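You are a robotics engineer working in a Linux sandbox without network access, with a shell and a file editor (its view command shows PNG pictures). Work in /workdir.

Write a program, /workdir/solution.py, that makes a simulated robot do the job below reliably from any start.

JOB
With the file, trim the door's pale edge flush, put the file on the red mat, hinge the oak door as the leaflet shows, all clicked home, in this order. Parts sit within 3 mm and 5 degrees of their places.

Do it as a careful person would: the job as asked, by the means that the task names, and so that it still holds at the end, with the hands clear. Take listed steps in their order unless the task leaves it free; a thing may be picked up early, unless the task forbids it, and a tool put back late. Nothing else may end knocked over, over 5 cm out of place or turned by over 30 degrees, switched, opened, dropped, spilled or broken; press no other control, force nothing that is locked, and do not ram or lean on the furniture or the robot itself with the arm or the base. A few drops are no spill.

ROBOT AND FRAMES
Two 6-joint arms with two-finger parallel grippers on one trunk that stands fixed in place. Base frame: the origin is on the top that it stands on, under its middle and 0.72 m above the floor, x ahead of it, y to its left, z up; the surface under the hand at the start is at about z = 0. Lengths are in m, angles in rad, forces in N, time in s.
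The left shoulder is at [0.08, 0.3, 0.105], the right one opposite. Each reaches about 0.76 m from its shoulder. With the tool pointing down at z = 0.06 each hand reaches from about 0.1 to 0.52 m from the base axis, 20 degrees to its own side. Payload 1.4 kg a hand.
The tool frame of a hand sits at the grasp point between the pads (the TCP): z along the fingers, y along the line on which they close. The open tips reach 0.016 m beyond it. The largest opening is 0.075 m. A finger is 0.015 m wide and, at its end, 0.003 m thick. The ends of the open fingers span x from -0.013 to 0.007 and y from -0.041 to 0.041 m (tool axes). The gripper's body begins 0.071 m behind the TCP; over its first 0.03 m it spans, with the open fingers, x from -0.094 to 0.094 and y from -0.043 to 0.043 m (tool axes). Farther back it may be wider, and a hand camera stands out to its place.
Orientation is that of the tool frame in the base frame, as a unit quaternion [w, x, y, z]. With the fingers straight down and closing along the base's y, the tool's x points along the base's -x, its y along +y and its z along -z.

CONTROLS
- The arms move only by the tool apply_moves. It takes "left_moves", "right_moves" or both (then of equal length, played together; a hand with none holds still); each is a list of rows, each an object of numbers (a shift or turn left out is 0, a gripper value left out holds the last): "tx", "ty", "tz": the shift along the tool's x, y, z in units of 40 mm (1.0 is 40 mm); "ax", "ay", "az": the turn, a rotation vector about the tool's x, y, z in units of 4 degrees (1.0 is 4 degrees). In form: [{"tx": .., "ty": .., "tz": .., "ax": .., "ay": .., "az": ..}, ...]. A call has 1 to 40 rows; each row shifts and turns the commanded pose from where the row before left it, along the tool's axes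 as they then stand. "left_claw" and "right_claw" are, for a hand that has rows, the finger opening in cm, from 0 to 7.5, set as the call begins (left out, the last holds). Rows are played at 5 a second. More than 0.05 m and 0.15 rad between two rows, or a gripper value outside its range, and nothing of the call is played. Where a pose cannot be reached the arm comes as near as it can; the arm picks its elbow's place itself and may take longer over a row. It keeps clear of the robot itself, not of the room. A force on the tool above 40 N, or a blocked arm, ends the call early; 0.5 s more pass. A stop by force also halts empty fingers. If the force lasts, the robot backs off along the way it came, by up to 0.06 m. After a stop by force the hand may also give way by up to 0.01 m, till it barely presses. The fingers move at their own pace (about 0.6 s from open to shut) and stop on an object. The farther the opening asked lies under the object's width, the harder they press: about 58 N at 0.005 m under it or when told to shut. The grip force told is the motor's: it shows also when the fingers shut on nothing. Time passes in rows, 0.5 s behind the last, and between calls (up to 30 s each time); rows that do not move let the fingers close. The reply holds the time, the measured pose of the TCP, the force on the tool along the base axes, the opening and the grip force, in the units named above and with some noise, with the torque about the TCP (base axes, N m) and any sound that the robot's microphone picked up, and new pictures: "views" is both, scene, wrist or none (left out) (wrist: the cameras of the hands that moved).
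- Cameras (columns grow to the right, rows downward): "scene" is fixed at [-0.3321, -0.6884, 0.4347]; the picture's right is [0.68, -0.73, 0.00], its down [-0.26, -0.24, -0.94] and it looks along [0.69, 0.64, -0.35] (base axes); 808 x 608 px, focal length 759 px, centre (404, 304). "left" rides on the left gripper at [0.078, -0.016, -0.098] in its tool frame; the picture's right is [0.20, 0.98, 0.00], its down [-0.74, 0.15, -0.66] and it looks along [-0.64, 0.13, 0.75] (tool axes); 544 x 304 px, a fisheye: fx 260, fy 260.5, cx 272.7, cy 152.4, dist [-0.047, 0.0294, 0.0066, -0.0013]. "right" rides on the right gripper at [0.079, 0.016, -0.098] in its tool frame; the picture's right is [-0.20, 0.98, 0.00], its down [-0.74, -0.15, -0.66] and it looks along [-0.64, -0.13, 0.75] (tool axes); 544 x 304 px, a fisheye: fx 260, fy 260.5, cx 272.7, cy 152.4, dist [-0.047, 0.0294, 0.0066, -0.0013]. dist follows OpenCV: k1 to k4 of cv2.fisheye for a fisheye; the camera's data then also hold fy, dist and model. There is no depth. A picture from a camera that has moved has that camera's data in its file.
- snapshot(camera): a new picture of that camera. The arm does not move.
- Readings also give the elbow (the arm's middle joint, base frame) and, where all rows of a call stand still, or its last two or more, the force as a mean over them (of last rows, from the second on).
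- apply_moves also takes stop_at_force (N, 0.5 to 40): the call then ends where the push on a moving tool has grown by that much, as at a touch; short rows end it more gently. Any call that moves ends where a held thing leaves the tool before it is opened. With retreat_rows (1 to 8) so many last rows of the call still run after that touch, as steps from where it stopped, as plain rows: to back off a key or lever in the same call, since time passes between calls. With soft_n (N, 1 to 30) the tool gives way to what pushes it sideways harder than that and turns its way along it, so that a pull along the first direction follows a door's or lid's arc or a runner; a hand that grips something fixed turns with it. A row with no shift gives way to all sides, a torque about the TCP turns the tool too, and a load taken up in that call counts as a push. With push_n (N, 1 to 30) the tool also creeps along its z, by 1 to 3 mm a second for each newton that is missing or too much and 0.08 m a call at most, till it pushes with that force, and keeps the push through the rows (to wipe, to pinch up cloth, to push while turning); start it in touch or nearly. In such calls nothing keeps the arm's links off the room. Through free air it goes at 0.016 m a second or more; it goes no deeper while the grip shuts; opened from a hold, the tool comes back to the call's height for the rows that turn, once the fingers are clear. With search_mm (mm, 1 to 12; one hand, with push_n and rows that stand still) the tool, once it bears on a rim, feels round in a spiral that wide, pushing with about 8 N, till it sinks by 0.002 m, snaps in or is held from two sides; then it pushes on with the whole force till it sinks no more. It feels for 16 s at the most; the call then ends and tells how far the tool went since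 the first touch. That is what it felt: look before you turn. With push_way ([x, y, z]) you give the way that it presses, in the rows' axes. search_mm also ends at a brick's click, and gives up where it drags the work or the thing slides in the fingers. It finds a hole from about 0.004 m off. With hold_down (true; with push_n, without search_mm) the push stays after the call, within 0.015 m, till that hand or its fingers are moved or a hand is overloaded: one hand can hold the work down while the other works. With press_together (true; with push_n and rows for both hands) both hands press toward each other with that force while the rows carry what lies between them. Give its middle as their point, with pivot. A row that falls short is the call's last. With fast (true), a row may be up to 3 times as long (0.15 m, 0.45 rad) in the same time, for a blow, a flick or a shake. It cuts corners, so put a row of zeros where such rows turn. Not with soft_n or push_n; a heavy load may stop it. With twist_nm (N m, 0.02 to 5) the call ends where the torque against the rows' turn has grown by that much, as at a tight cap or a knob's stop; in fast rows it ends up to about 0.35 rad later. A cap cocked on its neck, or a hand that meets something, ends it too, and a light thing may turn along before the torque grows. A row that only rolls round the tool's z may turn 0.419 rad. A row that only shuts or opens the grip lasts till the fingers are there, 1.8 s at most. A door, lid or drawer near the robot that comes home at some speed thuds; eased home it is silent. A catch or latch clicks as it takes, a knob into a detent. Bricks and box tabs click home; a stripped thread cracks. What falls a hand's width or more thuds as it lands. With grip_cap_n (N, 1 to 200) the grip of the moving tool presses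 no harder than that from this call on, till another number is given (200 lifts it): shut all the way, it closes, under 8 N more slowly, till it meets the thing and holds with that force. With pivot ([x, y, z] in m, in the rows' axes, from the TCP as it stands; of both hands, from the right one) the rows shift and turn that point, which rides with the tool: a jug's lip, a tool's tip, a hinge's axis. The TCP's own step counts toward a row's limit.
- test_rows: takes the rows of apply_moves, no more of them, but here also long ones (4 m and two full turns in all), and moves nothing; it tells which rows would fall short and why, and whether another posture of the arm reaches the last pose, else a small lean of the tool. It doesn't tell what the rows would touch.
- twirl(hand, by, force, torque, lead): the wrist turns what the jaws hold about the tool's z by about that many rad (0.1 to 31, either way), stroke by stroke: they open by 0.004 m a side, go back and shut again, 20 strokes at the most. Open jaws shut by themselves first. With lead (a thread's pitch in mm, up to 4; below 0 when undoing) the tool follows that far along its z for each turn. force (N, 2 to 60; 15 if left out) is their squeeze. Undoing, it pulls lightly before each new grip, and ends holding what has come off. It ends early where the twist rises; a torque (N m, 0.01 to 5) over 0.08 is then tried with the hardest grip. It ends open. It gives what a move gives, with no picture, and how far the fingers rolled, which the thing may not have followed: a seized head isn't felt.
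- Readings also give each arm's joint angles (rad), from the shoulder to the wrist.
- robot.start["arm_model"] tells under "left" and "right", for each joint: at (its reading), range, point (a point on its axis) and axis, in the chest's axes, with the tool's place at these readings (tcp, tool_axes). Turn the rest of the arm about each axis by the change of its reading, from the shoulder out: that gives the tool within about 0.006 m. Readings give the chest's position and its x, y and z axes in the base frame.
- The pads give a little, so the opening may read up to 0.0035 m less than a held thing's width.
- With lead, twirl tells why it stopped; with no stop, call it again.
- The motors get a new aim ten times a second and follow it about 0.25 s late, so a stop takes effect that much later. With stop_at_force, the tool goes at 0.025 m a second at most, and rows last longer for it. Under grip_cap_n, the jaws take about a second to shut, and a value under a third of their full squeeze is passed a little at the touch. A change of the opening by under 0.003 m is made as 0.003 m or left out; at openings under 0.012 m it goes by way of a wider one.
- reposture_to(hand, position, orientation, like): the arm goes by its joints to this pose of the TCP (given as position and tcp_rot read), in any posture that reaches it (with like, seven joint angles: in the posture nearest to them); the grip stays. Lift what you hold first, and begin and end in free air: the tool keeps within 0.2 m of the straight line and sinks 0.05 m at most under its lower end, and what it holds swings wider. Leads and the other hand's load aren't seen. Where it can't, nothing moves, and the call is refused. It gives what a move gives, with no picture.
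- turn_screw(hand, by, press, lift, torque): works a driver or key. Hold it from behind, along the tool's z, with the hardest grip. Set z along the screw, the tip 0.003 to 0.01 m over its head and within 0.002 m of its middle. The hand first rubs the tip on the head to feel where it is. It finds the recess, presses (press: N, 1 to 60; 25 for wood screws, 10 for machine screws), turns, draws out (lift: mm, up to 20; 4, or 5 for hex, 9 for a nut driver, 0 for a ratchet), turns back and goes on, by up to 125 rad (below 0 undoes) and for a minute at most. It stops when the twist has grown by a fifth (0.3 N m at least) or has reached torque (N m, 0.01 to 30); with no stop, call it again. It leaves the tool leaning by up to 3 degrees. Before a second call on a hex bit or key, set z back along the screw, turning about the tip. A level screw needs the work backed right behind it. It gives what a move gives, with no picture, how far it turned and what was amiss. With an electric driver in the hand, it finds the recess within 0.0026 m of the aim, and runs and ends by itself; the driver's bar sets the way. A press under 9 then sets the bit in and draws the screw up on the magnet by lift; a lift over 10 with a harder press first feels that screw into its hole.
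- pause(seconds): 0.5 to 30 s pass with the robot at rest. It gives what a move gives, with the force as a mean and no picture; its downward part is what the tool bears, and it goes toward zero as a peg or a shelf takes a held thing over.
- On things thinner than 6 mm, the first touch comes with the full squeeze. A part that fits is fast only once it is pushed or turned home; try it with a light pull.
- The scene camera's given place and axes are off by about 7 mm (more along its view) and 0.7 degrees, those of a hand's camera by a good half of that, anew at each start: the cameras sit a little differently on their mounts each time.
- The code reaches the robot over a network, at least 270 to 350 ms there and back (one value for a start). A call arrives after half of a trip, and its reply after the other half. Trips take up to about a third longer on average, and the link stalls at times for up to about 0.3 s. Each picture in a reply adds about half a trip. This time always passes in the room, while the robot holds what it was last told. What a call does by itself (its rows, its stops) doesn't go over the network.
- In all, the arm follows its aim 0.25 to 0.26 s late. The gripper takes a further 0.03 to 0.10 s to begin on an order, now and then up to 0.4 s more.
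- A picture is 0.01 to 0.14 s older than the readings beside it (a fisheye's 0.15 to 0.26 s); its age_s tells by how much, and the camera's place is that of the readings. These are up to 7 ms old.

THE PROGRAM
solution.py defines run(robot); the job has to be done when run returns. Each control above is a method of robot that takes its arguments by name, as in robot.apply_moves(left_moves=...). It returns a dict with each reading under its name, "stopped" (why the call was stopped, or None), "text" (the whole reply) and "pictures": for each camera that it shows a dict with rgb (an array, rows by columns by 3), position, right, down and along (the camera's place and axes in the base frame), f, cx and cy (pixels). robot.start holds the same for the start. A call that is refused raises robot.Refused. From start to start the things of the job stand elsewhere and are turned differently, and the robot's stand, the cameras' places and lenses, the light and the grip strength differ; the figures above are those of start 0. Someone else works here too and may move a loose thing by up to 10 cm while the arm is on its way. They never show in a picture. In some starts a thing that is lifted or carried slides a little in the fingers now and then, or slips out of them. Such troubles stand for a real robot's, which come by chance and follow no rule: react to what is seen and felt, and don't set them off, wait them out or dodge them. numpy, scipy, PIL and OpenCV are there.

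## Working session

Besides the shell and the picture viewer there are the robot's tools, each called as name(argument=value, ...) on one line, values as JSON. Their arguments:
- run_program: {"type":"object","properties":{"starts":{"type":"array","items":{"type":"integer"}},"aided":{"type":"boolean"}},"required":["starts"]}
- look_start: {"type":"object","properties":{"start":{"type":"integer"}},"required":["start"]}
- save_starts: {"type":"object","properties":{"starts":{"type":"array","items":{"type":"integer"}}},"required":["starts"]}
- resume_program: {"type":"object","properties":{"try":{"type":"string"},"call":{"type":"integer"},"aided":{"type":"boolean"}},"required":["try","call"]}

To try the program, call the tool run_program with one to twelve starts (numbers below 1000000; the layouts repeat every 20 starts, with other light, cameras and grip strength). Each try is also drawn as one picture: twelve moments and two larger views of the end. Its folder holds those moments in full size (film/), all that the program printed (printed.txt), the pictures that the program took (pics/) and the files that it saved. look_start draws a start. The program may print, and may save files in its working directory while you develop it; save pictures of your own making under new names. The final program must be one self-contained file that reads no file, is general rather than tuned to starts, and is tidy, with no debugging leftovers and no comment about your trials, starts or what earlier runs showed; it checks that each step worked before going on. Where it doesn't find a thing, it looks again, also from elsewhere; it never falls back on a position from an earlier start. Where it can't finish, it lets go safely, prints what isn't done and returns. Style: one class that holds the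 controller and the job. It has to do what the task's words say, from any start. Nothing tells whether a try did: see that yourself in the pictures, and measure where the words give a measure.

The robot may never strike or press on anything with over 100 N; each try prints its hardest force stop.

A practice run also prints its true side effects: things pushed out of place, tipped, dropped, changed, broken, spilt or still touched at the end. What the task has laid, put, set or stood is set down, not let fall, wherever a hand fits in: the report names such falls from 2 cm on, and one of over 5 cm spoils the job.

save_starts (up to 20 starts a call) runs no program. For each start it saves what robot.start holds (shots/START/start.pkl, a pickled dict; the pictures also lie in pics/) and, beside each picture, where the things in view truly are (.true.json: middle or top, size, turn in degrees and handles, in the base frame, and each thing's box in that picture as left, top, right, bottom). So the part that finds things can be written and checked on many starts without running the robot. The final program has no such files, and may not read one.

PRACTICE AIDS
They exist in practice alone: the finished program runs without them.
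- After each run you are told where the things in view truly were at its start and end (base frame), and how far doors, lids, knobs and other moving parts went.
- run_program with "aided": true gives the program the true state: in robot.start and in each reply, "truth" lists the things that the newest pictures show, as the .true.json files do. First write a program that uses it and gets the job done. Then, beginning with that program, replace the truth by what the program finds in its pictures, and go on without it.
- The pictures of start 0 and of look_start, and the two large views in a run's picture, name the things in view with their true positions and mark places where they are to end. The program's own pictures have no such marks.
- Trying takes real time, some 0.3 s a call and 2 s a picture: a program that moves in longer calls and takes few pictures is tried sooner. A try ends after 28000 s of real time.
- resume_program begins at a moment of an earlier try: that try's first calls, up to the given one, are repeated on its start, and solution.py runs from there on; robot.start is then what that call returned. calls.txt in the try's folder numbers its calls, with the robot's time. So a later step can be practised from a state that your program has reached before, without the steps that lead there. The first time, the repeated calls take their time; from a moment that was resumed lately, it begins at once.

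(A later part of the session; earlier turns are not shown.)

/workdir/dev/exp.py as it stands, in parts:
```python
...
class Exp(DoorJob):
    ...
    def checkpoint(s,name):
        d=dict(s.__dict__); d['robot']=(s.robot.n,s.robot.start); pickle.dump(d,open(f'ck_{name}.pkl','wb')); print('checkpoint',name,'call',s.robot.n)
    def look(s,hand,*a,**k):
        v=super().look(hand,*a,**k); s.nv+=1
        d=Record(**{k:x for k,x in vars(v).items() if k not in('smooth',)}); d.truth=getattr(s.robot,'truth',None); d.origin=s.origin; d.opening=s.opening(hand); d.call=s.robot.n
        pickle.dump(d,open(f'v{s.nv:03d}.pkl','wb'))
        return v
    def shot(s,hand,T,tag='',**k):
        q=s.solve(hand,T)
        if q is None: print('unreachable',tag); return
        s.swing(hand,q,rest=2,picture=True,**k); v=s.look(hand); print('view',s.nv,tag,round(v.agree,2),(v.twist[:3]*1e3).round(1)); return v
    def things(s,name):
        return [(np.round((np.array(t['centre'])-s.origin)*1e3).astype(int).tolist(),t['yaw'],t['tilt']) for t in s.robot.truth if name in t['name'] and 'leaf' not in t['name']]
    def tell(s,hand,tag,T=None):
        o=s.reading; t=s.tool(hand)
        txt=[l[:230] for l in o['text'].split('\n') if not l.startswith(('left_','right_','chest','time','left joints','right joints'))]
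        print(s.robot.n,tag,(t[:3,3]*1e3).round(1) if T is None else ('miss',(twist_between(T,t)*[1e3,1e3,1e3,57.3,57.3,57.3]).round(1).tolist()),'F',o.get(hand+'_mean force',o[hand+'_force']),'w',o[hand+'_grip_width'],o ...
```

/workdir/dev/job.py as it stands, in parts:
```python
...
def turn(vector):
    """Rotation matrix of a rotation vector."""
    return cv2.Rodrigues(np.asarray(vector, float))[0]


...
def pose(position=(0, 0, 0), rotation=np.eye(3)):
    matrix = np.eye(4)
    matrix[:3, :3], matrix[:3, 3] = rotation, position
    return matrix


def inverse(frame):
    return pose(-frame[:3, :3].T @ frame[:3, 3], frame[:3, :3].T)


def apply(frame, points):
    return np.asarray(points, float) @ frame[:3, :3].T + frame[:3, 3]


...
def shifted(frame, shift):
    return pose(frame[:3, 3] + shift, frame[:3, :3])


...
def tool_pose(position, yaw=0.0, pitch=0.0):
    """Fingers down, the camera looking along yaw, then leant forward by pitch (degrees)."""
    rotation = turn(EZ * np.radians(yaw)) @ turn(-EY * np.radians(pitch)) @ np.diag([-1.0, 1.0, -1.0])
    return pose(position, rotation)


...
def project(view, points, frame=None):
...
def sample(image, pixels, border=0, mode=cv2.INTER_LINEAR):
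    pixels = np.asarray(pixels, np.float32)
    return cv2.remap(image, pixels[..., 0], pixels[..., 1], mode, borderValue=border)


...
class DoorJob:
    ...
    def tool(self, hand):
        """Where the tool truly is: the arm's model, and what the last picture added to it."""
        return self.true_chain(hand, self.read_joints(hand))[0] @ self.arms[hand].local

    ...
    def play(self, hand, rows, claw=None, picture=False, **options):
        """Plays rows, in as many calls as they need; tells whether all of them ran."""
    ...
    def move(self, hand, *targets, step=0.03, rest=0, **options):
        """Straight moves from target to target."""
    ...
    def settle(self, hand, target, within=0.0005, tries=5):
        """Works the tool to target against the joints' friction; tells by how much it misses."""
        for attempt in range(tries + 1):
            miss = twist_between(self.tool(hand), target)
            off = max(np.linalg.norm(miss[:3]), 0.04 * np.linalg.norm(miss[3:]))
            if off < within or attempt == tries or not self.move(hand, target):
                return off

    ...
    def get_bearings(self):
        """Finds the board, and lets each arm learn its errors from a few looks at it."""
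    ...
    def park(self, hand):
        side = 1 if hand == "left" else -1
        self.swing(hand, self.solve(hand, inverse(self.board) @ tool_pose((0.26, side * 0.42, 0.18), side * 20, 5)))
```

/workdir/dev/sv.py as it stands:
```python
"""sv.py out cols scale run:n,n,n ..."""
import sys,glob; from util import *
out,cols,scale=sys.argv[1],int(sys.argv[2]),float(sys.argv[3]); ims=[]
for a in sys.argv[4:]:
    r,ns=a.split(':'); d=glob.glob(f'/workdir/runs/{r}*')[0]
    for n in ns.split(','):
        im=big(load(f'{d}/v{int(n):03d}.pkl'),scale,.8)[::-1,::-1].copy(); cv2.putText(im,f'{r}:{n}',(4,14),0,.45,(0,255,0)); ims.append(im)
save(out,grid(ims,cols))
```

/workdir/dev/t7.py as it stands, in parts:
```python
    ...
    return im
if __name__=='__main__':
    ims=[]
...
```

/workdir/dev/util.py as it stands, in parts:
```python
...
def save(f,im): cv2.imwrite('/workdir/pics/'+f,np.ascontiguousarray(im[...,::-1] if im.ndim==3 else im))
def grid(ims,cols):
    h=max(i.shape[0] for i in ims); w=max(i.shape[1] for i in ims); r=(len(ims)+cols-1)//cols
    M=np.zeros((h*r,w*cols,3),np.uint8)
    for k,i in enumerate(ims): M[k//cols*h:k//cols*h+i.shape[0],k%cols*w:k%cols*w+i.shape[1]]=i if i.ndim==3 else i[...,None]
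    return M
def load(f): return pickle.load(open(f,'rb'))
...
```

View /workdir/pics/a.png

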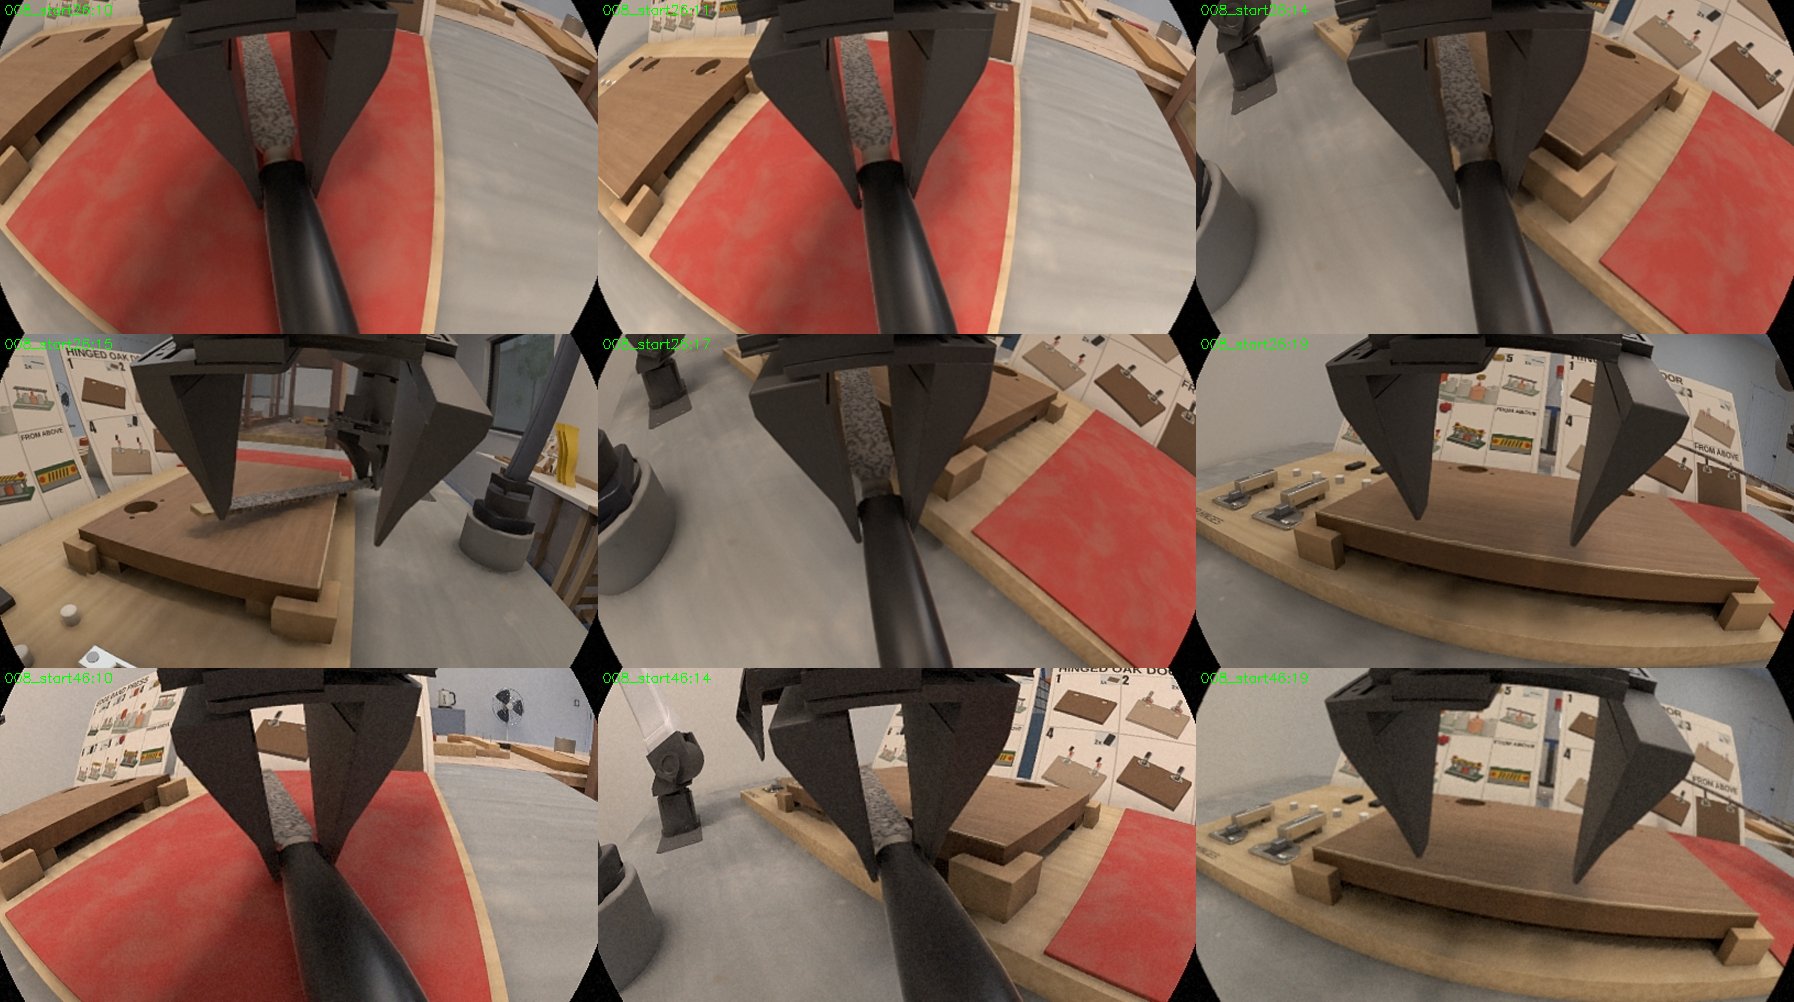

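```bash
cd /workdir/dev; cat > band.py <<'E'
import sys,glob; from util import *
def strip(v,res=.0002,zres=.0001):
    ys=np.arange(.16,-.16,-res); zs=np.arange(.057,.044,-zres)
    P=np.stack(np.broadcast_arrays(-.15,ys[None,:],zs[:,None]),-1)
    im=(255*(sample(v.rgb,project(v,P),0,cv2.INTER_CUBIC)/255.)**.8).astype(np.uint8)
    for y in np.arange(-.15,.151,.05): c=int((.16-y)/res); im[:6,c]=(0,255,0); cv2.putText(im,f'{y:.2f}',(c-12,16),0,.35,(0,255,0))
    im[int(.007/zres),::40]=(0,255,0)
    return im
if __name__=='__main__':
    ims=[]
    for a in sys.argv[2:]:
        r,ns=a.split(':'); d=glob.glob(f'/workdir/runs/{r}*')[0]
        for n in ns.split(','):
            im=strip(load(f'{d}/v{int(n):03d}.pkl')); cv2.putText(im,f'{r}:{n}',(4,120),0,.45,(0,255,0)); ims.append(im)
    save(sys.argv[1],grid(ims,1))
E
python3 band.py a.png 007_start46:16,17 008_start26:18,19 008_start46:18,19
```

```text
(no output)
```

View /workdir/pics/a.png

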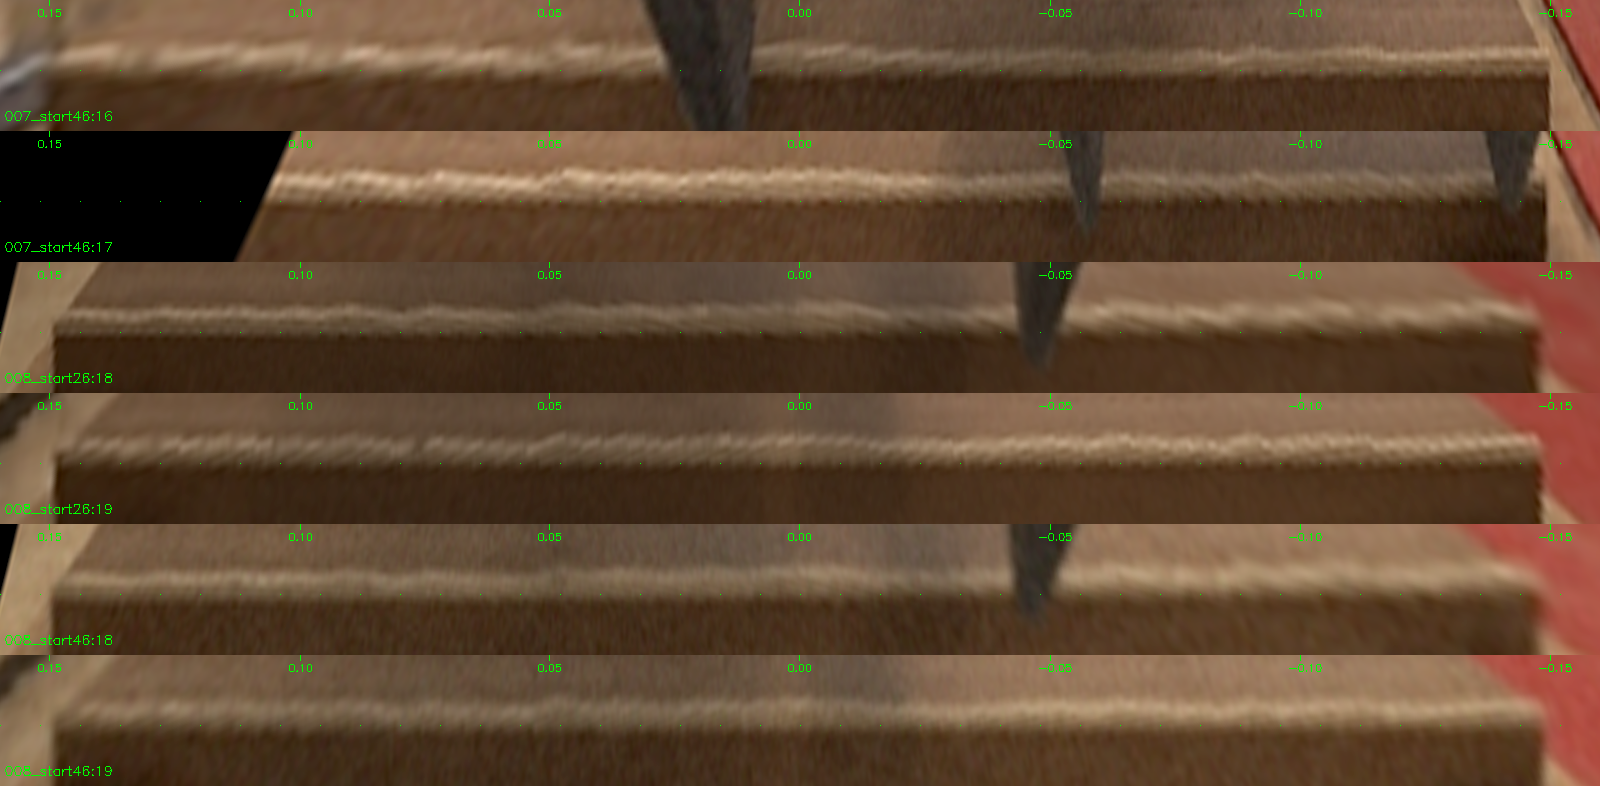

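```bash
cd /workdir; cat > solution.py <<'E'
import sys; sys.path.insert(0,'/workdir/dev')
from exp import *
def run(robot):
    j=Exp(robot); j.get_bearings(); j.checkpoint('cal')
    h='right'
    F=pose((0,MAT_Y,.028),turn(EZ*np.radians(30)))
    s0,dz0,push=(-.09,.0095,3) if j.num==26 else (-.03,.0115,8)
    G=tool_pose(apply(F,(s0,0,dz0)),30,0)
    j.shot(h,shifted(G,(0,0,.04)),'pre')
    j.move(h,G,rest=1); j.settle(h,G,.001,2); j.tell(h,'at',G)
    j.play(h,[{}]*5,claw=0); j.tell(h,'shut',G)
    inhand=inverse(j.tool(h))@F
    j.move(h,shifted(G,(0,0,.06)),rest=3,picture=True); j.tell(h,'lift'); j.look(h); print(j.things('file'))
    j.checkpoint('held')
    def fp(y,s,dz,yaw=65,tilt=2):
        R=turn(-EY*np.radians(tilt))@turn(EZ*np.radians(yaw))
        return pose(np.array([-.15,y,.052+.003+dz])-R@np.array([s,0,0]),R)@inverse(inhand)
    a=s0+.06
    for name,P,Q,n in (('axial',(-.08,a),(-.08,a+.05),2),('draw',(.02,a),(.08,a),2)):
        j.move(h,fp(*P,.03)); j.move(h,fp(*P,.0),rest=3); j.tell(h,'down',fp(*P,0))
        j.play(h,[{}]*10,push_n=push); j.tell(h,'push',fp(*P,0))
        for k in range(n):
            d=j.tool(h)[:3,:3].T@(fp(*Q,0)[:3,3]-fp(*P,0)[:3,3])/.04/4
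            rows=([dict(tx=d[0],ty=d[1],tz=d[2])]*4+[dict(tx=-d[0],ty=-d[1],tz=-d[2])]*4)*5
            j.play(h,rows,push_n=push,picture=True); j.tell(h,name,fp(*P,0)); j.look(h); print(j.things('file'),j.things('small oak'))
        j.move(h,fp(*P,.05)); j.move(h,shifted(G,(0,0,.06)))
        j.shot('left',tool_pose((-.16,.03,.08),0,30),'after'); j.park('left')
E
```

```text
(no output)
```

run_program(starts=[26,46], aided=true)

```text
start 26: the program ran to its end; ended at 124 s after 33 calls; force stops 0; side effects: hd file is still touched; picture: runs/009_start26/film.png
truly, at the start (base frame, m): file middle [0.369, -0.275, 0.028], turned 30.0 degrees; small oak door middle [0.319, 0.03, 0.041], turned -90.0 degrees; red mat top [0.369, -0.275, 0.021], turned -90.0 degrees; cup hinge middle [0.275, 0.265, 0.023], turned -90.0 degrees; cup hinge middle [0.275, 0.365, 0.023], turned -90.0 degrees; expanding pin middle [0.369, 0.24, 0.017], turned -90.0 degrees; expanding pin middle [0.369, 0.285, 0.017], turned -90.0 degrees; arm cover middle [0.444, 0.265, 0.019], turned -90.0 degrees; expanding pin middle [0.369, 0.33, 0.017], turned -90.0 degrees; expanding pin middle [0.369, 0.375, 0.017], turned -90.0 degrees; arm cover middle [0.444, 0.315, 0.019], turned -90.0 degrees; press leaflet middle [0.644, 0.255, 0.133], turned -90.0 degrees; hinge leaflet middle [0.644, -0.195, 0.133], turned -90.0 degrees; door job board middle [0.369, 0.03, 0.021], turned -90.0 degrees
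truly, at the end (base frame, m): file middle [0.367, -0.281, 0.12], turned 29.0 degrees; small oak door middle [0.32, 0.03, 0.041], turned -90.0 degrees; red mat top [0.369, -0.275, 0.021], turned -90.0 degrees; cup hinge middle [0.275, 0.265, 0.023], turned -90.0 degrees; cup hinge middle [0.275, 0.365, 0.023], turned -90.0 degrees; expanding pin middle [0.369, 0.24, 0.017], turned -90.0 degrees; expanding pin middle [0.369, 0.285, 0.017], turned -90.0 degrees; arm cover middle [0.444, 0.265, 0.019], turned -90.0 degrees; expanding pin middle [0.369, 0.33, 0.017], turned -90.0 degrees; expanding pin middle [0.369, 0.375, 0.017], turned -90.0 degrees; arm cover middle [0.444, 0.315, 0.019], turned -90.0 degrees; door job board middle [0.369, 0.03, 0.021], turned -90.0 degrees; hinge leaflet middle [0.644, -0.195, 0.133], turned -90.0 degrees; press leaflet middle [0.644, 0.255, 0.133], turned -90.0 degrees
checkpoint cal call 11
view 9 pre 0.86 [-0.1  0.1 -0.4]
13 at ('miss', [-0.3, -0.0, 0.8, 0.0, -0.1, 0.3]) F [-0.7, -0.3, 1.4] w 0.075 0.0 
14 shut ('miss', [-1.1, -0.8, 0.7, -0.2, 0.2, 0.2]) F [-0.5, 0.02, 1.69] w 0.0204 51.2 
15 lift [ -80.5 -350.1   88. ] F [0.05, -0.1, -2.58] w 0.0204 51.0 
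[([-1, -305, 76], 30.0, 2)]
checkpoint held call 15
17 down ('miss', [3.4, 2.7, 3.7, 0.2, -0.6, -0.2]) F [0.11, 0.06, -1.8] w 0.0204 51.3 
18 push ('miss', [4.2, 4.1, -3.8, 0.7, -0.9, -0.2]) F [-0.03, -0.17, 0.13] w 0.0204 50.7 
19 axial ('miss', [-10.1, -13.0, -23.6, -2.7, 2.1, 0.5]) F [-3.9, -3.0, 1.2] w 0.0204 51.2 
[([-152, -73, 58], 67.0, 15)] [([-50, 0, 41], -90.0, 0)]
20 axial ('miss', [-9.8, -14.0, -24.9, -2.7, 2.1, 1.5]) F [-3.6, -2.8, 2.3] w 0.0206 51.1 
[([-153, -68, 57], 67.0, 15)] [([-50, 0, 41], -90.0, 0)]
view 13 after 0.91 [-0.1  1.6 -2.5]
26 down ('miss', [0.2, -0.5, 1.9, -0.3, 0.2, -0.1]) F [-0.15, -0.67, -2.37] w 0.0204 51.1 
27 push ('miss', [0.1, 1.6, -17.8, 0.1, 0.0, -0.2]) F [-0.29, 0.21, -0.58] w 0.0204 51.2 
28 draw ('miss', [-5.9, 9.1, -21.9, 1.1, 0.6, 0.6]) F [-1.4, 3.4, 3.4] w 0.0204 50.9 
[([-148, 53, 61], 66.0, 16)] [([-49, 0, 41], -90.0, 0)]
29 draw ('miss', [-7.1, 10.2, -22.5, 0.9, 0.8, 0.7]) F [-1.8, 3.0, 3.4] w 0.0204 50.8 
[([-147, 53, 61], 66.0, 16)] [([-49, 0, 41], -90.0, 0)]
view 16 after 0.86 [-0.   1.  -2.1]

start 46: the program ran to its end; ended at 125 s after 35 calls; force stops 0; side effects: hd file is still touched; picture: runs/009_start46/film.png
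truly, at the start (base frame, m): file middle [0.369, -0.275, 0.028], turned 30.0 degrees; small oak door middle [0.319, 0.03, 0.041], turned -90.0 degrees; red mat top [0.369, -0.275, 0.021], turned -90.0 degrees; cup hinge middle [0.275, 0.265, 0.023], turned -90.0 degrees; cup hinge middle [0.275, 0.365, 0.023], turned -90.0 degrees; expanding pin middle [0.369, 0.24, 0.017], turned -90.0 degrees; expanding pin middle [0.369, 0.285, 0.017], turned -90.0 degrees; arm cover middle [0.444, 0.265, 0.019], turned -90.0 degrees; expanding pin middle [0.369, 0.33, 0.017], turned -90.0 degrees; expanding pin middle [0.369, 0.375, 0.017], turned -90.0 degrees; arm cover middle [0.444, 0.315, 0.019], turned -90.0 degrees; press leaflet middle [0.644, 0.255, 0.133], turned -90.0 degrees; hinge leaflet middle [0.644, -0.195, 0.133], turned -90.0 degrees; door job board middle [0.369, 0.03, 0.021], turned -90.0 degrees
truly, at the end (base frame, m): file middle [0.372, -0.276, 0.104], turned 30.0 degrees; small oak door middle [0.319, 0.03, 0.041], turned -90.0 degrees; red mat top [0.369, -0.275, 0.021], turned -90.0 degrees; cup hinge middle [0.275, 0.265, 0.023], turned -90.0 degrees; cup hinge middle [0.275, 0.365, 0.023], turned -90.0 degrees; expanding pin middle [0.369, 0.24, 0.017], turned -90.0 degrees; expanding pin middle [0.369, 0.285, 0.017], turned -90.0 degrees; arm cover middle [0.444, 0.265, 0.019], turned -90.0 degrees; expanding pin middle [0.369, 0.33, 0.017], turned -90.0 degrees; expanding pin middle [0.369, 0.375, 0.017], turned -90.0 degrees; arm cover middle [0.444, 0.315, 0.019], turned -90.0 degrees; hinge leaflet middle [0.644, -0.195, 0.133], turned -90.0 degrees; door job board middle [0.369, 0.03, 0.021], turned -90.0 degrees; press leaflet middle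 [0.644, 0.255, 0.133], turned -90.0 degrees
checkpoint cal call 11
view 9 pre 0.87 [-0.1 -0.4  0.3]
15 at ('miss', [0.7, 0.1, -1.0, -0.1, 0.2, 0.2]) F [0.2, 0.4, 1.6] w 0.075 0.0 
16 shut ('miss', [0.9, -1.0, -1.0, -0.2, -0.1, 0.2]) F [0.92, 0.29, 1.22] w 0.0226 50.8 
17 lift [ -27.8 -320.5   89.8] F [-0.17, -0.05, -2.46] w 0.0226 50.2 
[([-1, -306, 78], 30.0, 2)]
checkpoint held call 17
19 down ('miss', [1.6, 3.1, 3.6, 0.5, -0.6, 0.0]) F [0.02, 0.2, -1.63] w 0.0226 50.5 
20 push ('miss', [2.4, 3.8, -3.7, 0.8, -0.9, 0.1]) F [-0.4, -0.05, 3.56] w 0.0226 50.7 
21 axial ('miss', [-14.4, -20.1, -17.0, -4.4, 3.0, 1.2]) F [-5.6, -3.6, 7.6] w 0.0226 50.9 
[([-178, -133, 43], 68.0, 11)] [([-50, 0, 41], -90.0, 0)]
22 axial ('miss', [-11.7, -18.2, -17.4, -3.4, 2.5, 1.7]) F [-4.7, -3.4, 5.1] w 0.0226 51.5 
[([-175, -125, 44], 67.0, 11)] [([-50, 0, 41], -90.0, 0)]
view 13 after 0.91 [ 0.7  0.7 -3.5]
28 down ('miss', [-0.3, 1.1, 4.8, 0.3, 0.0, 0.3]) F [0.07, 0.15, -1.74] w 0.0226 50.8 
29 push ('miss', [-2.7, -2.5, -10.4, -0.2, 0.3, 0.3]) F [0.18, 0.75, 1.99] w 0.0226 51.3 
30 draw ('miss', [-11.3, 13.1, -15.8, 2.8, 1.1, 0.9]) F [-2.3, 3.7, 9.1] w 0.0226 51.0 
[([-175, 6, 45], 66.0, 11)] [([-50, 0, 41], -90.0, 0)]
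31 draw ('miss', [-12.7, 13.4, -17.6, 2.6, 1.2, 1.1]) F [-2.9, 4.0, 8.4] w 0.0226 51.0 
[([-175, 6, 45], 66.0, 11)] [([-50, 0, 41], -90.0, 0)]
view 16 after 0.85 [-0.5  0.8 -2. ]
```

```bash
cd /workdir; for s in 26 46; do cut -c1-330 runs/009_start$s/printed.txt | grep -v name; done; cd dev; python3 band.py a.png 009_start26:13,16 009_start46:13,16
```

```text
checkpoint cal call 11
view 9 pre 0.86 [-0.1  0.1 -0.4]
13 at ('miss', [-0.3, -0.0, 0.8, 0.0, -0.1, 0.3]) F [-0.7, -0.3, 1.4] w 0.075 0.0 
14 shut ('miss', [-1.1, -0.8, 0.7, -0.2, 0.2, 0.2]) F [-0.5, 0.02, 1.69] w 0.0204 51.2 
15 lift [ -80.5 -350.1   88. ] F [0.05, -0.1, -2.58] w 0.0204 51.0 
[([-1, -305, 76], 30.0, 2)]
checkpoint held call 15
17 down ('miss', [3.4, 2.7, 3.7, 0.2, -0.6, -0.2]) F [0.11, 0.06, -1.8] w 0.0204 51.3 
18 push ('miss', [4.2, 4.1, -3.8, 0.7, -0.9, -0.2]) F [-0.03, -0.17, 0.13] w 0.0204 50.7 
19 axial ('miss', [-10.1, -13.0, -23.6, -2.7, 2.1, 0.5]) F [-3.9, -3.0, 1.2] w 0.0204 51.2 
[([-152, -73, 58], 67.0, 15)] [([-50, 0, 41], -90.0, 0)]
20 axial ('miss', [-9.8, -14.0, -24.9, -2.7, 2.1, 1.5]) F [-3.6, -2.8, 2.3] w 0.0206 51.1 
[([-153, -68, 57], 67.0, 15)] [([-50, 0, 41], -90.0, 0)]
view 13 after 0.91 [-0.1  1.6 -2.5]
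26 down ('miss', [0.2, -0.5, 1.9, -0.3, 0.2, -0.1]) F [-0.15, -0.67, -2.37] w 0.0204 51.1 
27 push ('miss', [0.1, 1.6, -17.8, 0.1, 0.0, -0.2]) F [-0.29, 0.21, -0.58] w 0.0204 51.2 
28 draw ('miss', [-5.9, 9.1, -21.9, 1.1, 0.6, 0.6]) F [-1.4, 3.4, 3.4] w 0.0204 50.9 
[([-148, 53, 61], 66.0, 16)] [([-49, 0, 41], -90.0, 0)]
29 draw ('miss', [-7.1, 10.2, -22.5, 0.9, 0.8, 0.7]) F [-1.8, 3.0, 3.4] w 0.0204 50.8 
[([-147, 53, 61], 66.0, 16)] [([-49, 0, 41], -90.0, 0)]
view 16 after 0.86 [-0.   1.  -2.1]
checkpoint cal call 11
view 9 pre 0.87 [-0.1 -0.4  0.3]
15 at ('miss', [0.7, 0.1, -1.0, -0.1, 0.2, 0.2]) F [0.2, 0.4, 1.6] w 0.075 0.0 
16 shut ('miss', [0.9, -1.0, -1.0, -0.2, -0.1, 0.2]) F [0.92, 0.29, 1.22] w 0.0226 50.8 
17 lift [ -27.8 -320.5   89.8] F [-0.17, -0.05, -2.46] w 0.0226 50.2 
[([-1, -306, 78], 30.0, 2)]
checkpoint held call 17
19 down ('miss', [1.6, 3.1, 3.6, 0.5, -0.6, 0.0]) F [0.02, 0.2, -1.63] w 0.0226 50.5 
20 push ('miss', [2.4, 3.8, -3.7, 0.8, -0.9, 0.1]) F [-0.4, -0.05, 3.56] w 0.0226 50.7 
21 axial ('miss', [-14.4, -20.1, -17.0, -4.4, 3.0, 1.2]) F [-5.6, -3.6, 7.6] w 0.0226 50.9 
[([-178, -133, 43], 68.0, 11)] [([-50, 0, 41], -90.0, 0)]
22 axial ('miss', [-11.7, -18.2, -17.4, -3.4, 2.5, 1.7]) F [-4.7, -3.4, 5.1] w 0.0226 51.5 
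[([-175, -125, 44], 67.0, 11)] [([-50, 0, 41], -90.0, 0)]
view 13 after 0.91 [ 0.7  0.7 -3.5]
28 down ('miss', [-0.3, 1.1, 4.8, 0.3, 0.0, 0.3]) F [0.07, 0.15, -1.74] w 0.0226 50.8 
29 push ('miss', [-2.7, -2.5, -10.4, -0.2, 0.3, 0.3]) F [0.18, 0.75, 1.99] w 0.0226 51.3 
30 draw ('miss', [-11.3, 13.1, -15.8, 2.8, 1.1, 0.9]) F [-2.3, 3.7, 9.1] w 0.0226 51.0 
[([-175, 6, 45], 66.0, 11)] [([-50, 0, 41], -90.0, 0)]
31 draw ('miss', [-12.7, 13.4, -17.6, 2.6, 1.2, 1.1]) F [-2.9, 4.0, 8.4] w 0.0226 51.0 
[([-175, 6, 45], 66.0, 11)] [([-50, 0, 41], -90.0, 0)]
view 16 after 0.85 [-0.5  0.8 -2. ]
```

View /workdir/pics/a.png

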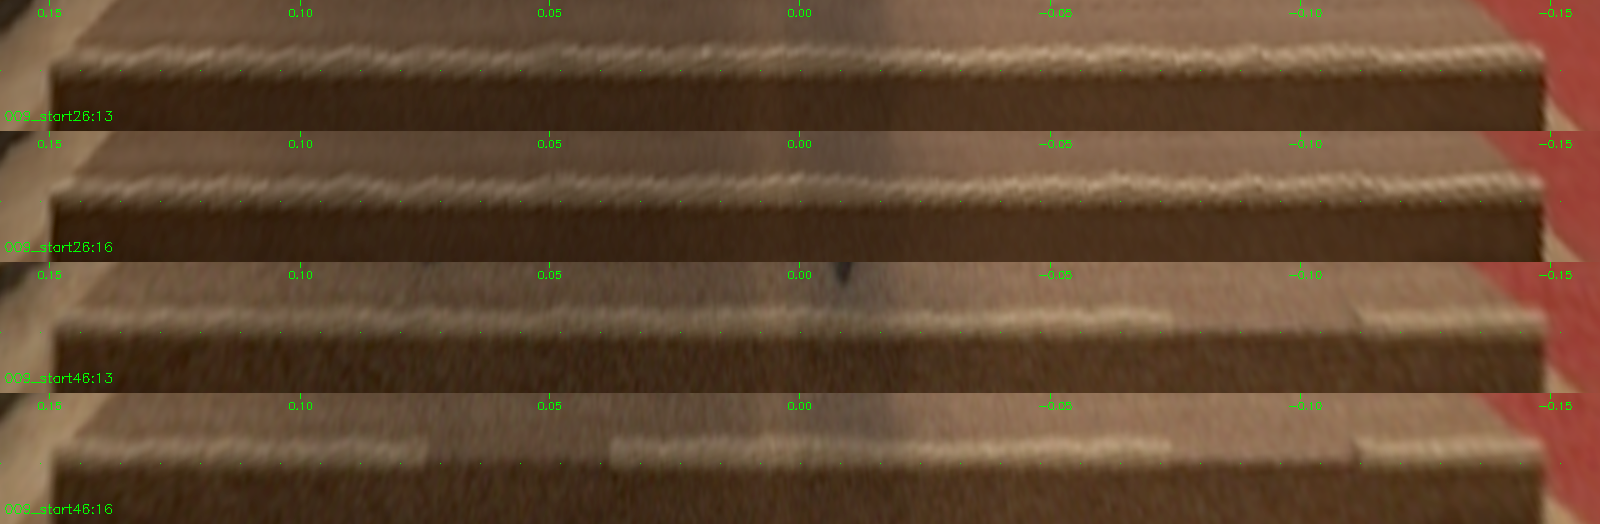

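```bash
cd /workdir
cat > solution.py <<'E'
import sys; sys.path.insert(0,'/workdir/dev')
from exp import *
def run(robot):
    j=Exp(robot); j.get_bearings(); j.checkpoint('cal')
    h='right'
    F=pose((0,MAT_Y,.028),turn(EZ*np.radians(30)))
    s0,dz0,push,lever={26:(-.088,.0095,2,.055),46:(-.03,.0115,3,.04),66:(-.03,.0115,7,.04)}[j.num]
    G=tool_pose(apply(F,(s0,0,dz0)),30,0)
    j.shot(h,shifted(G,(0,0,.04)),'pre')
    j.move(h,G,rest=1); j.settle(h,G,.001,2)
    j.play(h,[{}]*5,claw=0)
    inhand=inverse(j.tool(h))@F
    j.move(h,shifted(G,(0,0,.06)),rest=3); j.checkpoint('held')
    def fp(y,s,dz,yaw=50,tilt=2):
        R=turn(-EY*np.radians(tilt))@turn(EZ*np.radians(yaw))
        return pose(np.array([-.15,y,.052+.003+dz])-R@np.array([s,0,0]),R)@inverse(inhand)
    a=s0+lever
    j.shot('left',tool_pose((-.19,.10,.11),-45,25),'watch')
    P,Q=(-.145,a),(-.03,a)
    j.move(h,fp(*P,.03)); j.move(h,fp(*P,.0),rest=3); j.tell(h,'down',fp(*P,0))
    j.play(h,[{}]*10,push_n=push); j.tell(h,'push',fp(*P,0))
    for k in range(8):
        d=j.tool(h)[:3,:3].T@(fp(*Q,0)[:3,3]-fp(*P,0)[:3,3])/.04/6
        rows=([dict(tx=d[0],ty=d[1],tz=d[2])]*6+[dict(tx=-d[0],ty=-d[1],tz=-d[2])]*6)*(1 if k<5 else 3)
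        j.play(h,rows,push_n=push); j.tell(h,'draw',fp(*P,0)); j.look('left'); print(j.nv,j.things('file'))
E
```

```text
(no output)
```

run_program(starts=[26,46,66], aided=true)

```text
start 26: the program ran to its end; ended at 102 s after 36 calls; force stops 0; side effects: hd file is still touched; picture: runs/010_start26/film.png
truly, at the start (base frame, m): file middle [0.369, -0.275, 0.028], turned 30.0 degrees; small oak door middle [0.319, 0.03, 0.041], turned -90.0 degrees; red mat top [0.369, -0.275, 0.021], turned -90.0 degrees; cup hinge middle [0.275, 0.265, 0.023], turned -90.0 degrees; cup hinge middle [0.275, 0.365, 0.023], turned -90.0 degrees; expanding pin middle [0.369, 0.24, 0.017], turned -90.0 degrees; expanding pin middle [0.369, 0.285, 0.017], turned -90.0 degrees; arm cover middle [0.444, 0.265, 0.019], turned -90.0 degrees; expanding pin middle [0.369, 0.33, 0.017], turned -90.0 degrees; expanding pin middle [0.369, 0.375, 0.017], turned -90.0 degrees; arm cover middle [0.444, 0.315, 0.019], turned -90.0 degrees; press leaflet middle [0.644, 0.255, 0.133], turned -90.0 degrees; hinge leaflet middle [0.644, -0.195, 0.133], turned -90.0 degrees; door job board middle [0.369, 0.03, 0.021], turned -90.0 degrees
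truly, at the end (base frame, m): file middle [0.24, -0.091, 0.062], turned 50.0 degrees; small oak door middle [0.319, 0.03, 0.041], turned -90.0 degrees; red mat top [0.369, -0.275, 0.021], turned -90.0 degrees; cup hinge middle [0.275, 0.265, 0.023], turned -90.0 degrees; cup hinge middle [0.275, 0.365, 0.023], turned -90.0 degrees; expanding pin middle [0.369, 0.24, 0.017], turned -90.0 degrees; expanding pin middle [0.369, 0.285, 0.017], turned -90.0 degrees; arm cover middle [0.444, 0.265, 0.019], turned -90.0 degrees; expanding pin middle [0.369, 0.33, 0.017], turned -90.0 degrees; expanding pin middle [0.369, 0.375, 0.017], turned -90.0 degrees; arm cover middle [0.444, 0.315, 0.019], turned -90.0 degrees; door job board middle [0.369, 0.03, 0.021], turned -90.0 degrees
checkpoint cal call 11
view 9 pre 0.84 [-0.2 -0.4 -0.4]
checkpoint held call 16
view 10 watch 0.85 [ 2.1 -2.5 -0.7]
19 down ('miss', [0.9, 1.5, 3.4, 0.1, -0.3, -0.1]) F [0.04, -0.09, -1.63] w 0.0204 51.1 
20 push ('miss', [1.6, 2.4, -2.1, 0.3, -0.6, -0.1]) F [-0.18, -0.23, -0.22] w 0.0204 51.8 
21 draw ('miss', [5.2, 5.5, -5.3, 0.4, -1.0, -0.1]) F [0.0, 0.7, -0.1] w 0.0204 51.4 
11 [([-122, -116, 55], 50.0, 4)]
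23 draw ('miss', [6.4, 9.7, -6.4, 1.6, -1.4, -0.1]) F [0.5, 1.6, 0.6] w 0.0204 51.2 
12 [([-122, -112, 57], 50.0, 6)]
25 draw ('miss', [3.7, 6.1, -11.6, 0.6, -0.6, -0.1]) F [1.2, 1.6, 1.1] w 0.0204 50.6 
13 [([-125, -117, 60], 50.0, 10)]
27 draw ('miss', [2.1, 3.8, -13.3, -0.1, -0.2, -0.1]) F [1.3, 1.1, -0.4] w 0.0204 50.9 
14 [([-127, -120, 60], 50.0, 12)]
29 draw ('miss', [2.6, 4.1, -13.4, 0.0, -0.2, -0.1]) F [-0.5, 0.2, -1.1] w 0.0204 50.5 
15 [([-127, -120, 60], 50.0, 12)]
31 draw ('miss', [1.5, 3.2, -15.7, -0.1, 0.1, -0.1]) F [0.1, 0.9, -2.4] w 0.0204 51.1 
16 [([-128, -121, 61], 50.0, 14)]
33 draw ('miss', [1.8, 3.7, -16.6, -0.0, 0.1, -0.1]) F [0.8, 1.4, -1.0] w 0.0204 51.1 
17 [([-129, -121, 62], 50.0, 15)]
35 draw ('miss', [0.8, 3.6, -17.1, -0.1, 0.1, -0.1]) F [0.7, 1.5, -1.2] w 0.0204 51.3 
18 [([-129, -121, 62], 50.0, 15)]

start 46: the program ran to its end; ended at 101 s after 37 calls; force stops 0; side effects: hd file is still touched; picture: runs/010_start46/film.png
truly, at the start (base frame, m): file middle [0.369, -0.275, 0.028], turned 30.0 degrees; small oak door middle [0.319, 0.03, 0.041], turned -90.0 degrees; red mat top [0.369, -0.275, 0.021], turned -90.0 degrees; cup hinge middle [0.275, 0.265, 0.023], turned -90.0 degrees; cup hinge middle [0.275, 0.365, 0.023], turned -90.0 degrees; expanding pin middle [0.369, 0.24, 0.017], turned -90.0 degrees; expanding pin middle [0.369, 0.285, 0.017], turned -90.0 degrees; arm cover middle [0.444, 0.265, 0.019], turned -90.0 degrees; expanding pin middle [0.369, 0.33, 0.017], turned -90.0 degrees; expanding pin middle [0.369, 0.375, 0.017], turned -90.0 degrees; arm cover middle [0.444, 0.315, 0.019], turned -90.0 degrees; press leaflet middle [0.644, 0.255, 0.133], turned -90.0 degrees; hinge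 leaflet middle [0.644, -0.195, 0.133], turned -90.0 degrees; door job board middle [0.369, 0.03, 0.021], turned -90.0 degrees
truly, at the end (base frame, m): file middle [0.203, -0.12, 0.05], turned 48.0 degrees; small oak door middle [0.319, 0.03, 0.041], turned -90.0 degrees; red mat top [0.369, -0.275, 0.021], turned -90.0 degrees; cup hinge middle [0.275, 0.265, 0.023], turned -90.0 degrees; cup hinge middle [0.275, 0.365, 0.023], turned -90.0 degrees; expanding pin middle [0.369, 0.24, 0.017], turned -90.0 degrees; expanding pin middle [0.369, 0.285, 0.017], turned -90.0 degrees; arm cover middle [0.444, 0.265, 0.019], turned -90.0 degrees; expanding pin middle [0.369, 0.33, 0.017], turned -90.0 degrees; expanding pin middle [0.369, 0.375, 0.017], turned -90.0 degrees; arm cover middle [0.444, 0.315, 0.019], turned -90.0 degrees; door job board middle [0.369, 0.03, 0.021], turned -90.0 degrees
checkpoint cal call 11
view 9 pre 0.87 [ 0.1 -0.4  0.3]
checkpoint held call 17
view 10 watch 0.77 [ 1.6 -2.9 -0.2]
20 down ('miss', [1.2, 4.7, 4.9, 1.5, -1.3, -0.6]) F [3.35, 0.78, 0.08] w 0.0226 50.7  the right upper arm leant on something, up to 6 N
21 push ('miss', [1.1, 4.6, 4.9, 1.5, -1.2, -0.6]) F [2.55, 0.66, 1.92] w 0.0226 50.9 
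22 draw ('miss', [13.4, 44.2, 4.0, 10.3, -3.5, -6.9]) F [0.7, 8.0, 0.7] w 0.0226 51.2  the right upper arm leant on something, up to 6 N
11 [([-139, -109, 61], 42.0, 6)]
24 draw ('miss', [-6.5, 6.1, -4.3, 1.0, 0.6, -2.6]) F [0.6, 2.6, -2.7] w 0.0226 51.1 
12 [([-160, -149, 54], 48.0, 11)]
26 draw ('miss', [-10.2, 4.7, -8.2, 0.9, 1.2, -2.1]) F [1.3, 1.6, 0.5] w 0.0226 50.9 
13 [([-165, -151, 50], 48.0, 11)]
28 draw ('miss', [-10.4, 4.5, -8.7, 1.0, 1.4, -2.1]) F [-0.5, 1.1, 0.4] w 0.0226 50.7 
14 [([-165, -151, 50], 48.0, 11)]
30 draw ('miss', [-10.8, 5.3, -9.0, 1.1, 1.5, -2.0]) F [-0.5, 1.6, 0.0] w 0.0226 50.8 
15 [([-166, -150, 50], 48.0, 11)]
32 draw ('miss', [-10.9, 5.3, -9.1, 1.1, 1.5, -2.0]) F [-0.3, 1.3, 0.6] w 0.0226 50.7 
16 [([-166, -150, 50], 48.0, 11)]
34 draw ('miss', [-10.8, 5.4, -9.1, 1.1, 1.5, -2.0]) F [-0.3, 1.1, -0.1] w 0.0226 51.5 
17 [([-166, -150, 50], 48.0, 12)]
36 draw ('miss', [-11.1, 5.3, -9.2, 1.1, 1.6, -1.9]) F [0.6, 2.0, 1.5] w 0.0226 50.5 
18 [([-166, -150, 50], 48.0, 12)]

start 66: the program ran to its end; ended at 107 s after 37 calls; force stops 0; side effects: hd file is still touched; picture: runs/010_start66/film.png
truly, at the start (base frame, m): file middle [0.369, -0.275, 0.028], turned 30.0 degrees; small oak door middle [0.319, 0.03, 0.041], turned -90.0 degrees; red mat top [0.369, -0.275, 0.021], turned -90.0 degrees; cup hinge middle [0.275, 0.265, 0.023], turned -90.0 degrees; cup hinge middle [0.275, 0.365, 0.023], turned -90.0 degrees; expanding pin middle [0.369, 0.24, 0.017], turned -90.0 degrees; expanding pin middle [0.369, 0.285, 0.017], turned -90.0 degrees; arm cover middle [0.444, 0.265, 0.019], turned -90.0 degrees; expanding pin middle [0.369, 0.33, 0.017], turned -90.0 degrees; expanding pin middle [0.369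, 0.375, 0.017], turned -90.0 degrees; arm cover middle [0.444, 0.315, 0.019], turned -90.0 degrees; press leaflet middle [0.644, 0.255, 0.133], turned -90.0 degrees; hinge leaflet middle [0.644, -0.195, 0.133], turned -90.0 degrees; door job board middle [0.369, 0.03, 0.021], turned -90.0 degrees
truly, at the end (base frame, m): file middle [0.194, -0.124, 0.047], turned 48.0 degrees; small oak door middle [0.319, 0.03, 0.041], turned -90.0 degrees; red mat top [0.369, -0.275, 0.021], turned -90.0 degrees; cup hinge middle [0.275, 0.265, 0.023], turned -90.0 degrees; cup hinge middle [0.275, 0.365, 0.023], turned -90.0 degrees; expanding pin middle [0.369, 0.24, 0.017], turned -90.0 degrees; expanding pin middle [0.369, 0.285, 0.017], turned -90.0 degrees; arm cover middle [0.444, 0.265, 0.019], turned -90.0 degrees; expanding pin middle [0.369, 0.33, 0.017], turned -90.0 degrees; expanding pin middle [0.369, 0.375, 0.017], turned -90.0 degrees; arm cover middle [0.444, 0.315, 0.019], turned -90.0 degrees; door job board middle [0.369, 0.03, 0.021], turned -90.0 degrees
checkpoint cal call 11
view 9 pre 0.88 [ 0.3 -0.5  0.1]
checkpoint held call 17
view 10 watch 0.82 [ 1.6 -2.3 -0.1]
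20 down ('miss', [1.8, 3.2, 5.6, 1.3, -1.2, -0.4]) F [2.98, 2.07, 0.27] w 0.0227 51.0  the right upper arm leant on something, up to 5 N
21 push ('miss', [1.3, 3.4, 3.9, 1.3, -1.2, -0.4]) F [2.3, 1.38, 4.57] w 0.0227 51.1 
22 draw ('miss', [-1.0, 12.5, -6.5, 3.4, -0.3, -1.8]) F [1.1, 1.7, 1.1] w 0.0227 50.8 
11 [([-158, -143, 52], 48.0, 10)]
24 draw ('miss', [-15.2, 0.2, -11.9, 0.5, 2.9, -2.0]) F [-0.5, 2.3, 3.5] w 0.0227 51.0 
12 [([-172, -154, 48], 48.0, 12)]
26 draw ('miss', [-16.8, 1.7, -12.4, 1.0, 3.4, -2.1]) F [-1.0, 4.1, 7.2] w 0.0227 51.5 
13 [([-174, -153, 48], 48.0, 12)]
28 draw ('miss', [-17.4, 1.4, -12.7, 0.8, 3.5, -2.1]) F [-0.3, 3.7, 4.7] w 0.0227 50.8 
14 [([-174, -153, 48], 48.0, 12)]
30 draw ('miss', [-17.7, 1.6, -13.1, 0.8, 3.5, -2.2]) F [-0.8, 3.3, 6.6] w 0.0227 51.5 
15 [([-175, -153, 48], 48.0, 12)]
32 draw ('miss', [-17.1, 1.4, -13.3, 0.9, 3.4, -2.1]) F [-0.6, 3.7, 6.0] w 0.0227 50.5 
16 [([-174, -153, 48], 48.0, 12)]
34 draw ('miss', [-17.3, 0.9, -13.6, 0.9, 3.4, -2.1]) F [-0.5, 3.2, 5.8] w 0.0227 51.0 
17 [([-174, -154, 48], 48.0, 12)]
36 draw ('miss', [-17.7, 1.2, -13.8, 0.7, 3.5, -2.1]) F [-0.3, 3.4, 6.2] w 0.0227 51.5 
18 [([-175, -154, 47], 48.0, 12)]
```

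```bash
cd /workdir/dev; cat > t8.py <<'E'
from band import *
cols=[]
for s in (26,46,66):
    cols.append(np.vstack([strip(load(f'../runs/010_start{s}/v{n:03d}.pkl'),.0003,.00015)[:,470:] for n in range(10,19)]))
save('a.png',np.hstack(cols))
E
python3 t8.py
```

```text
(no output)
```

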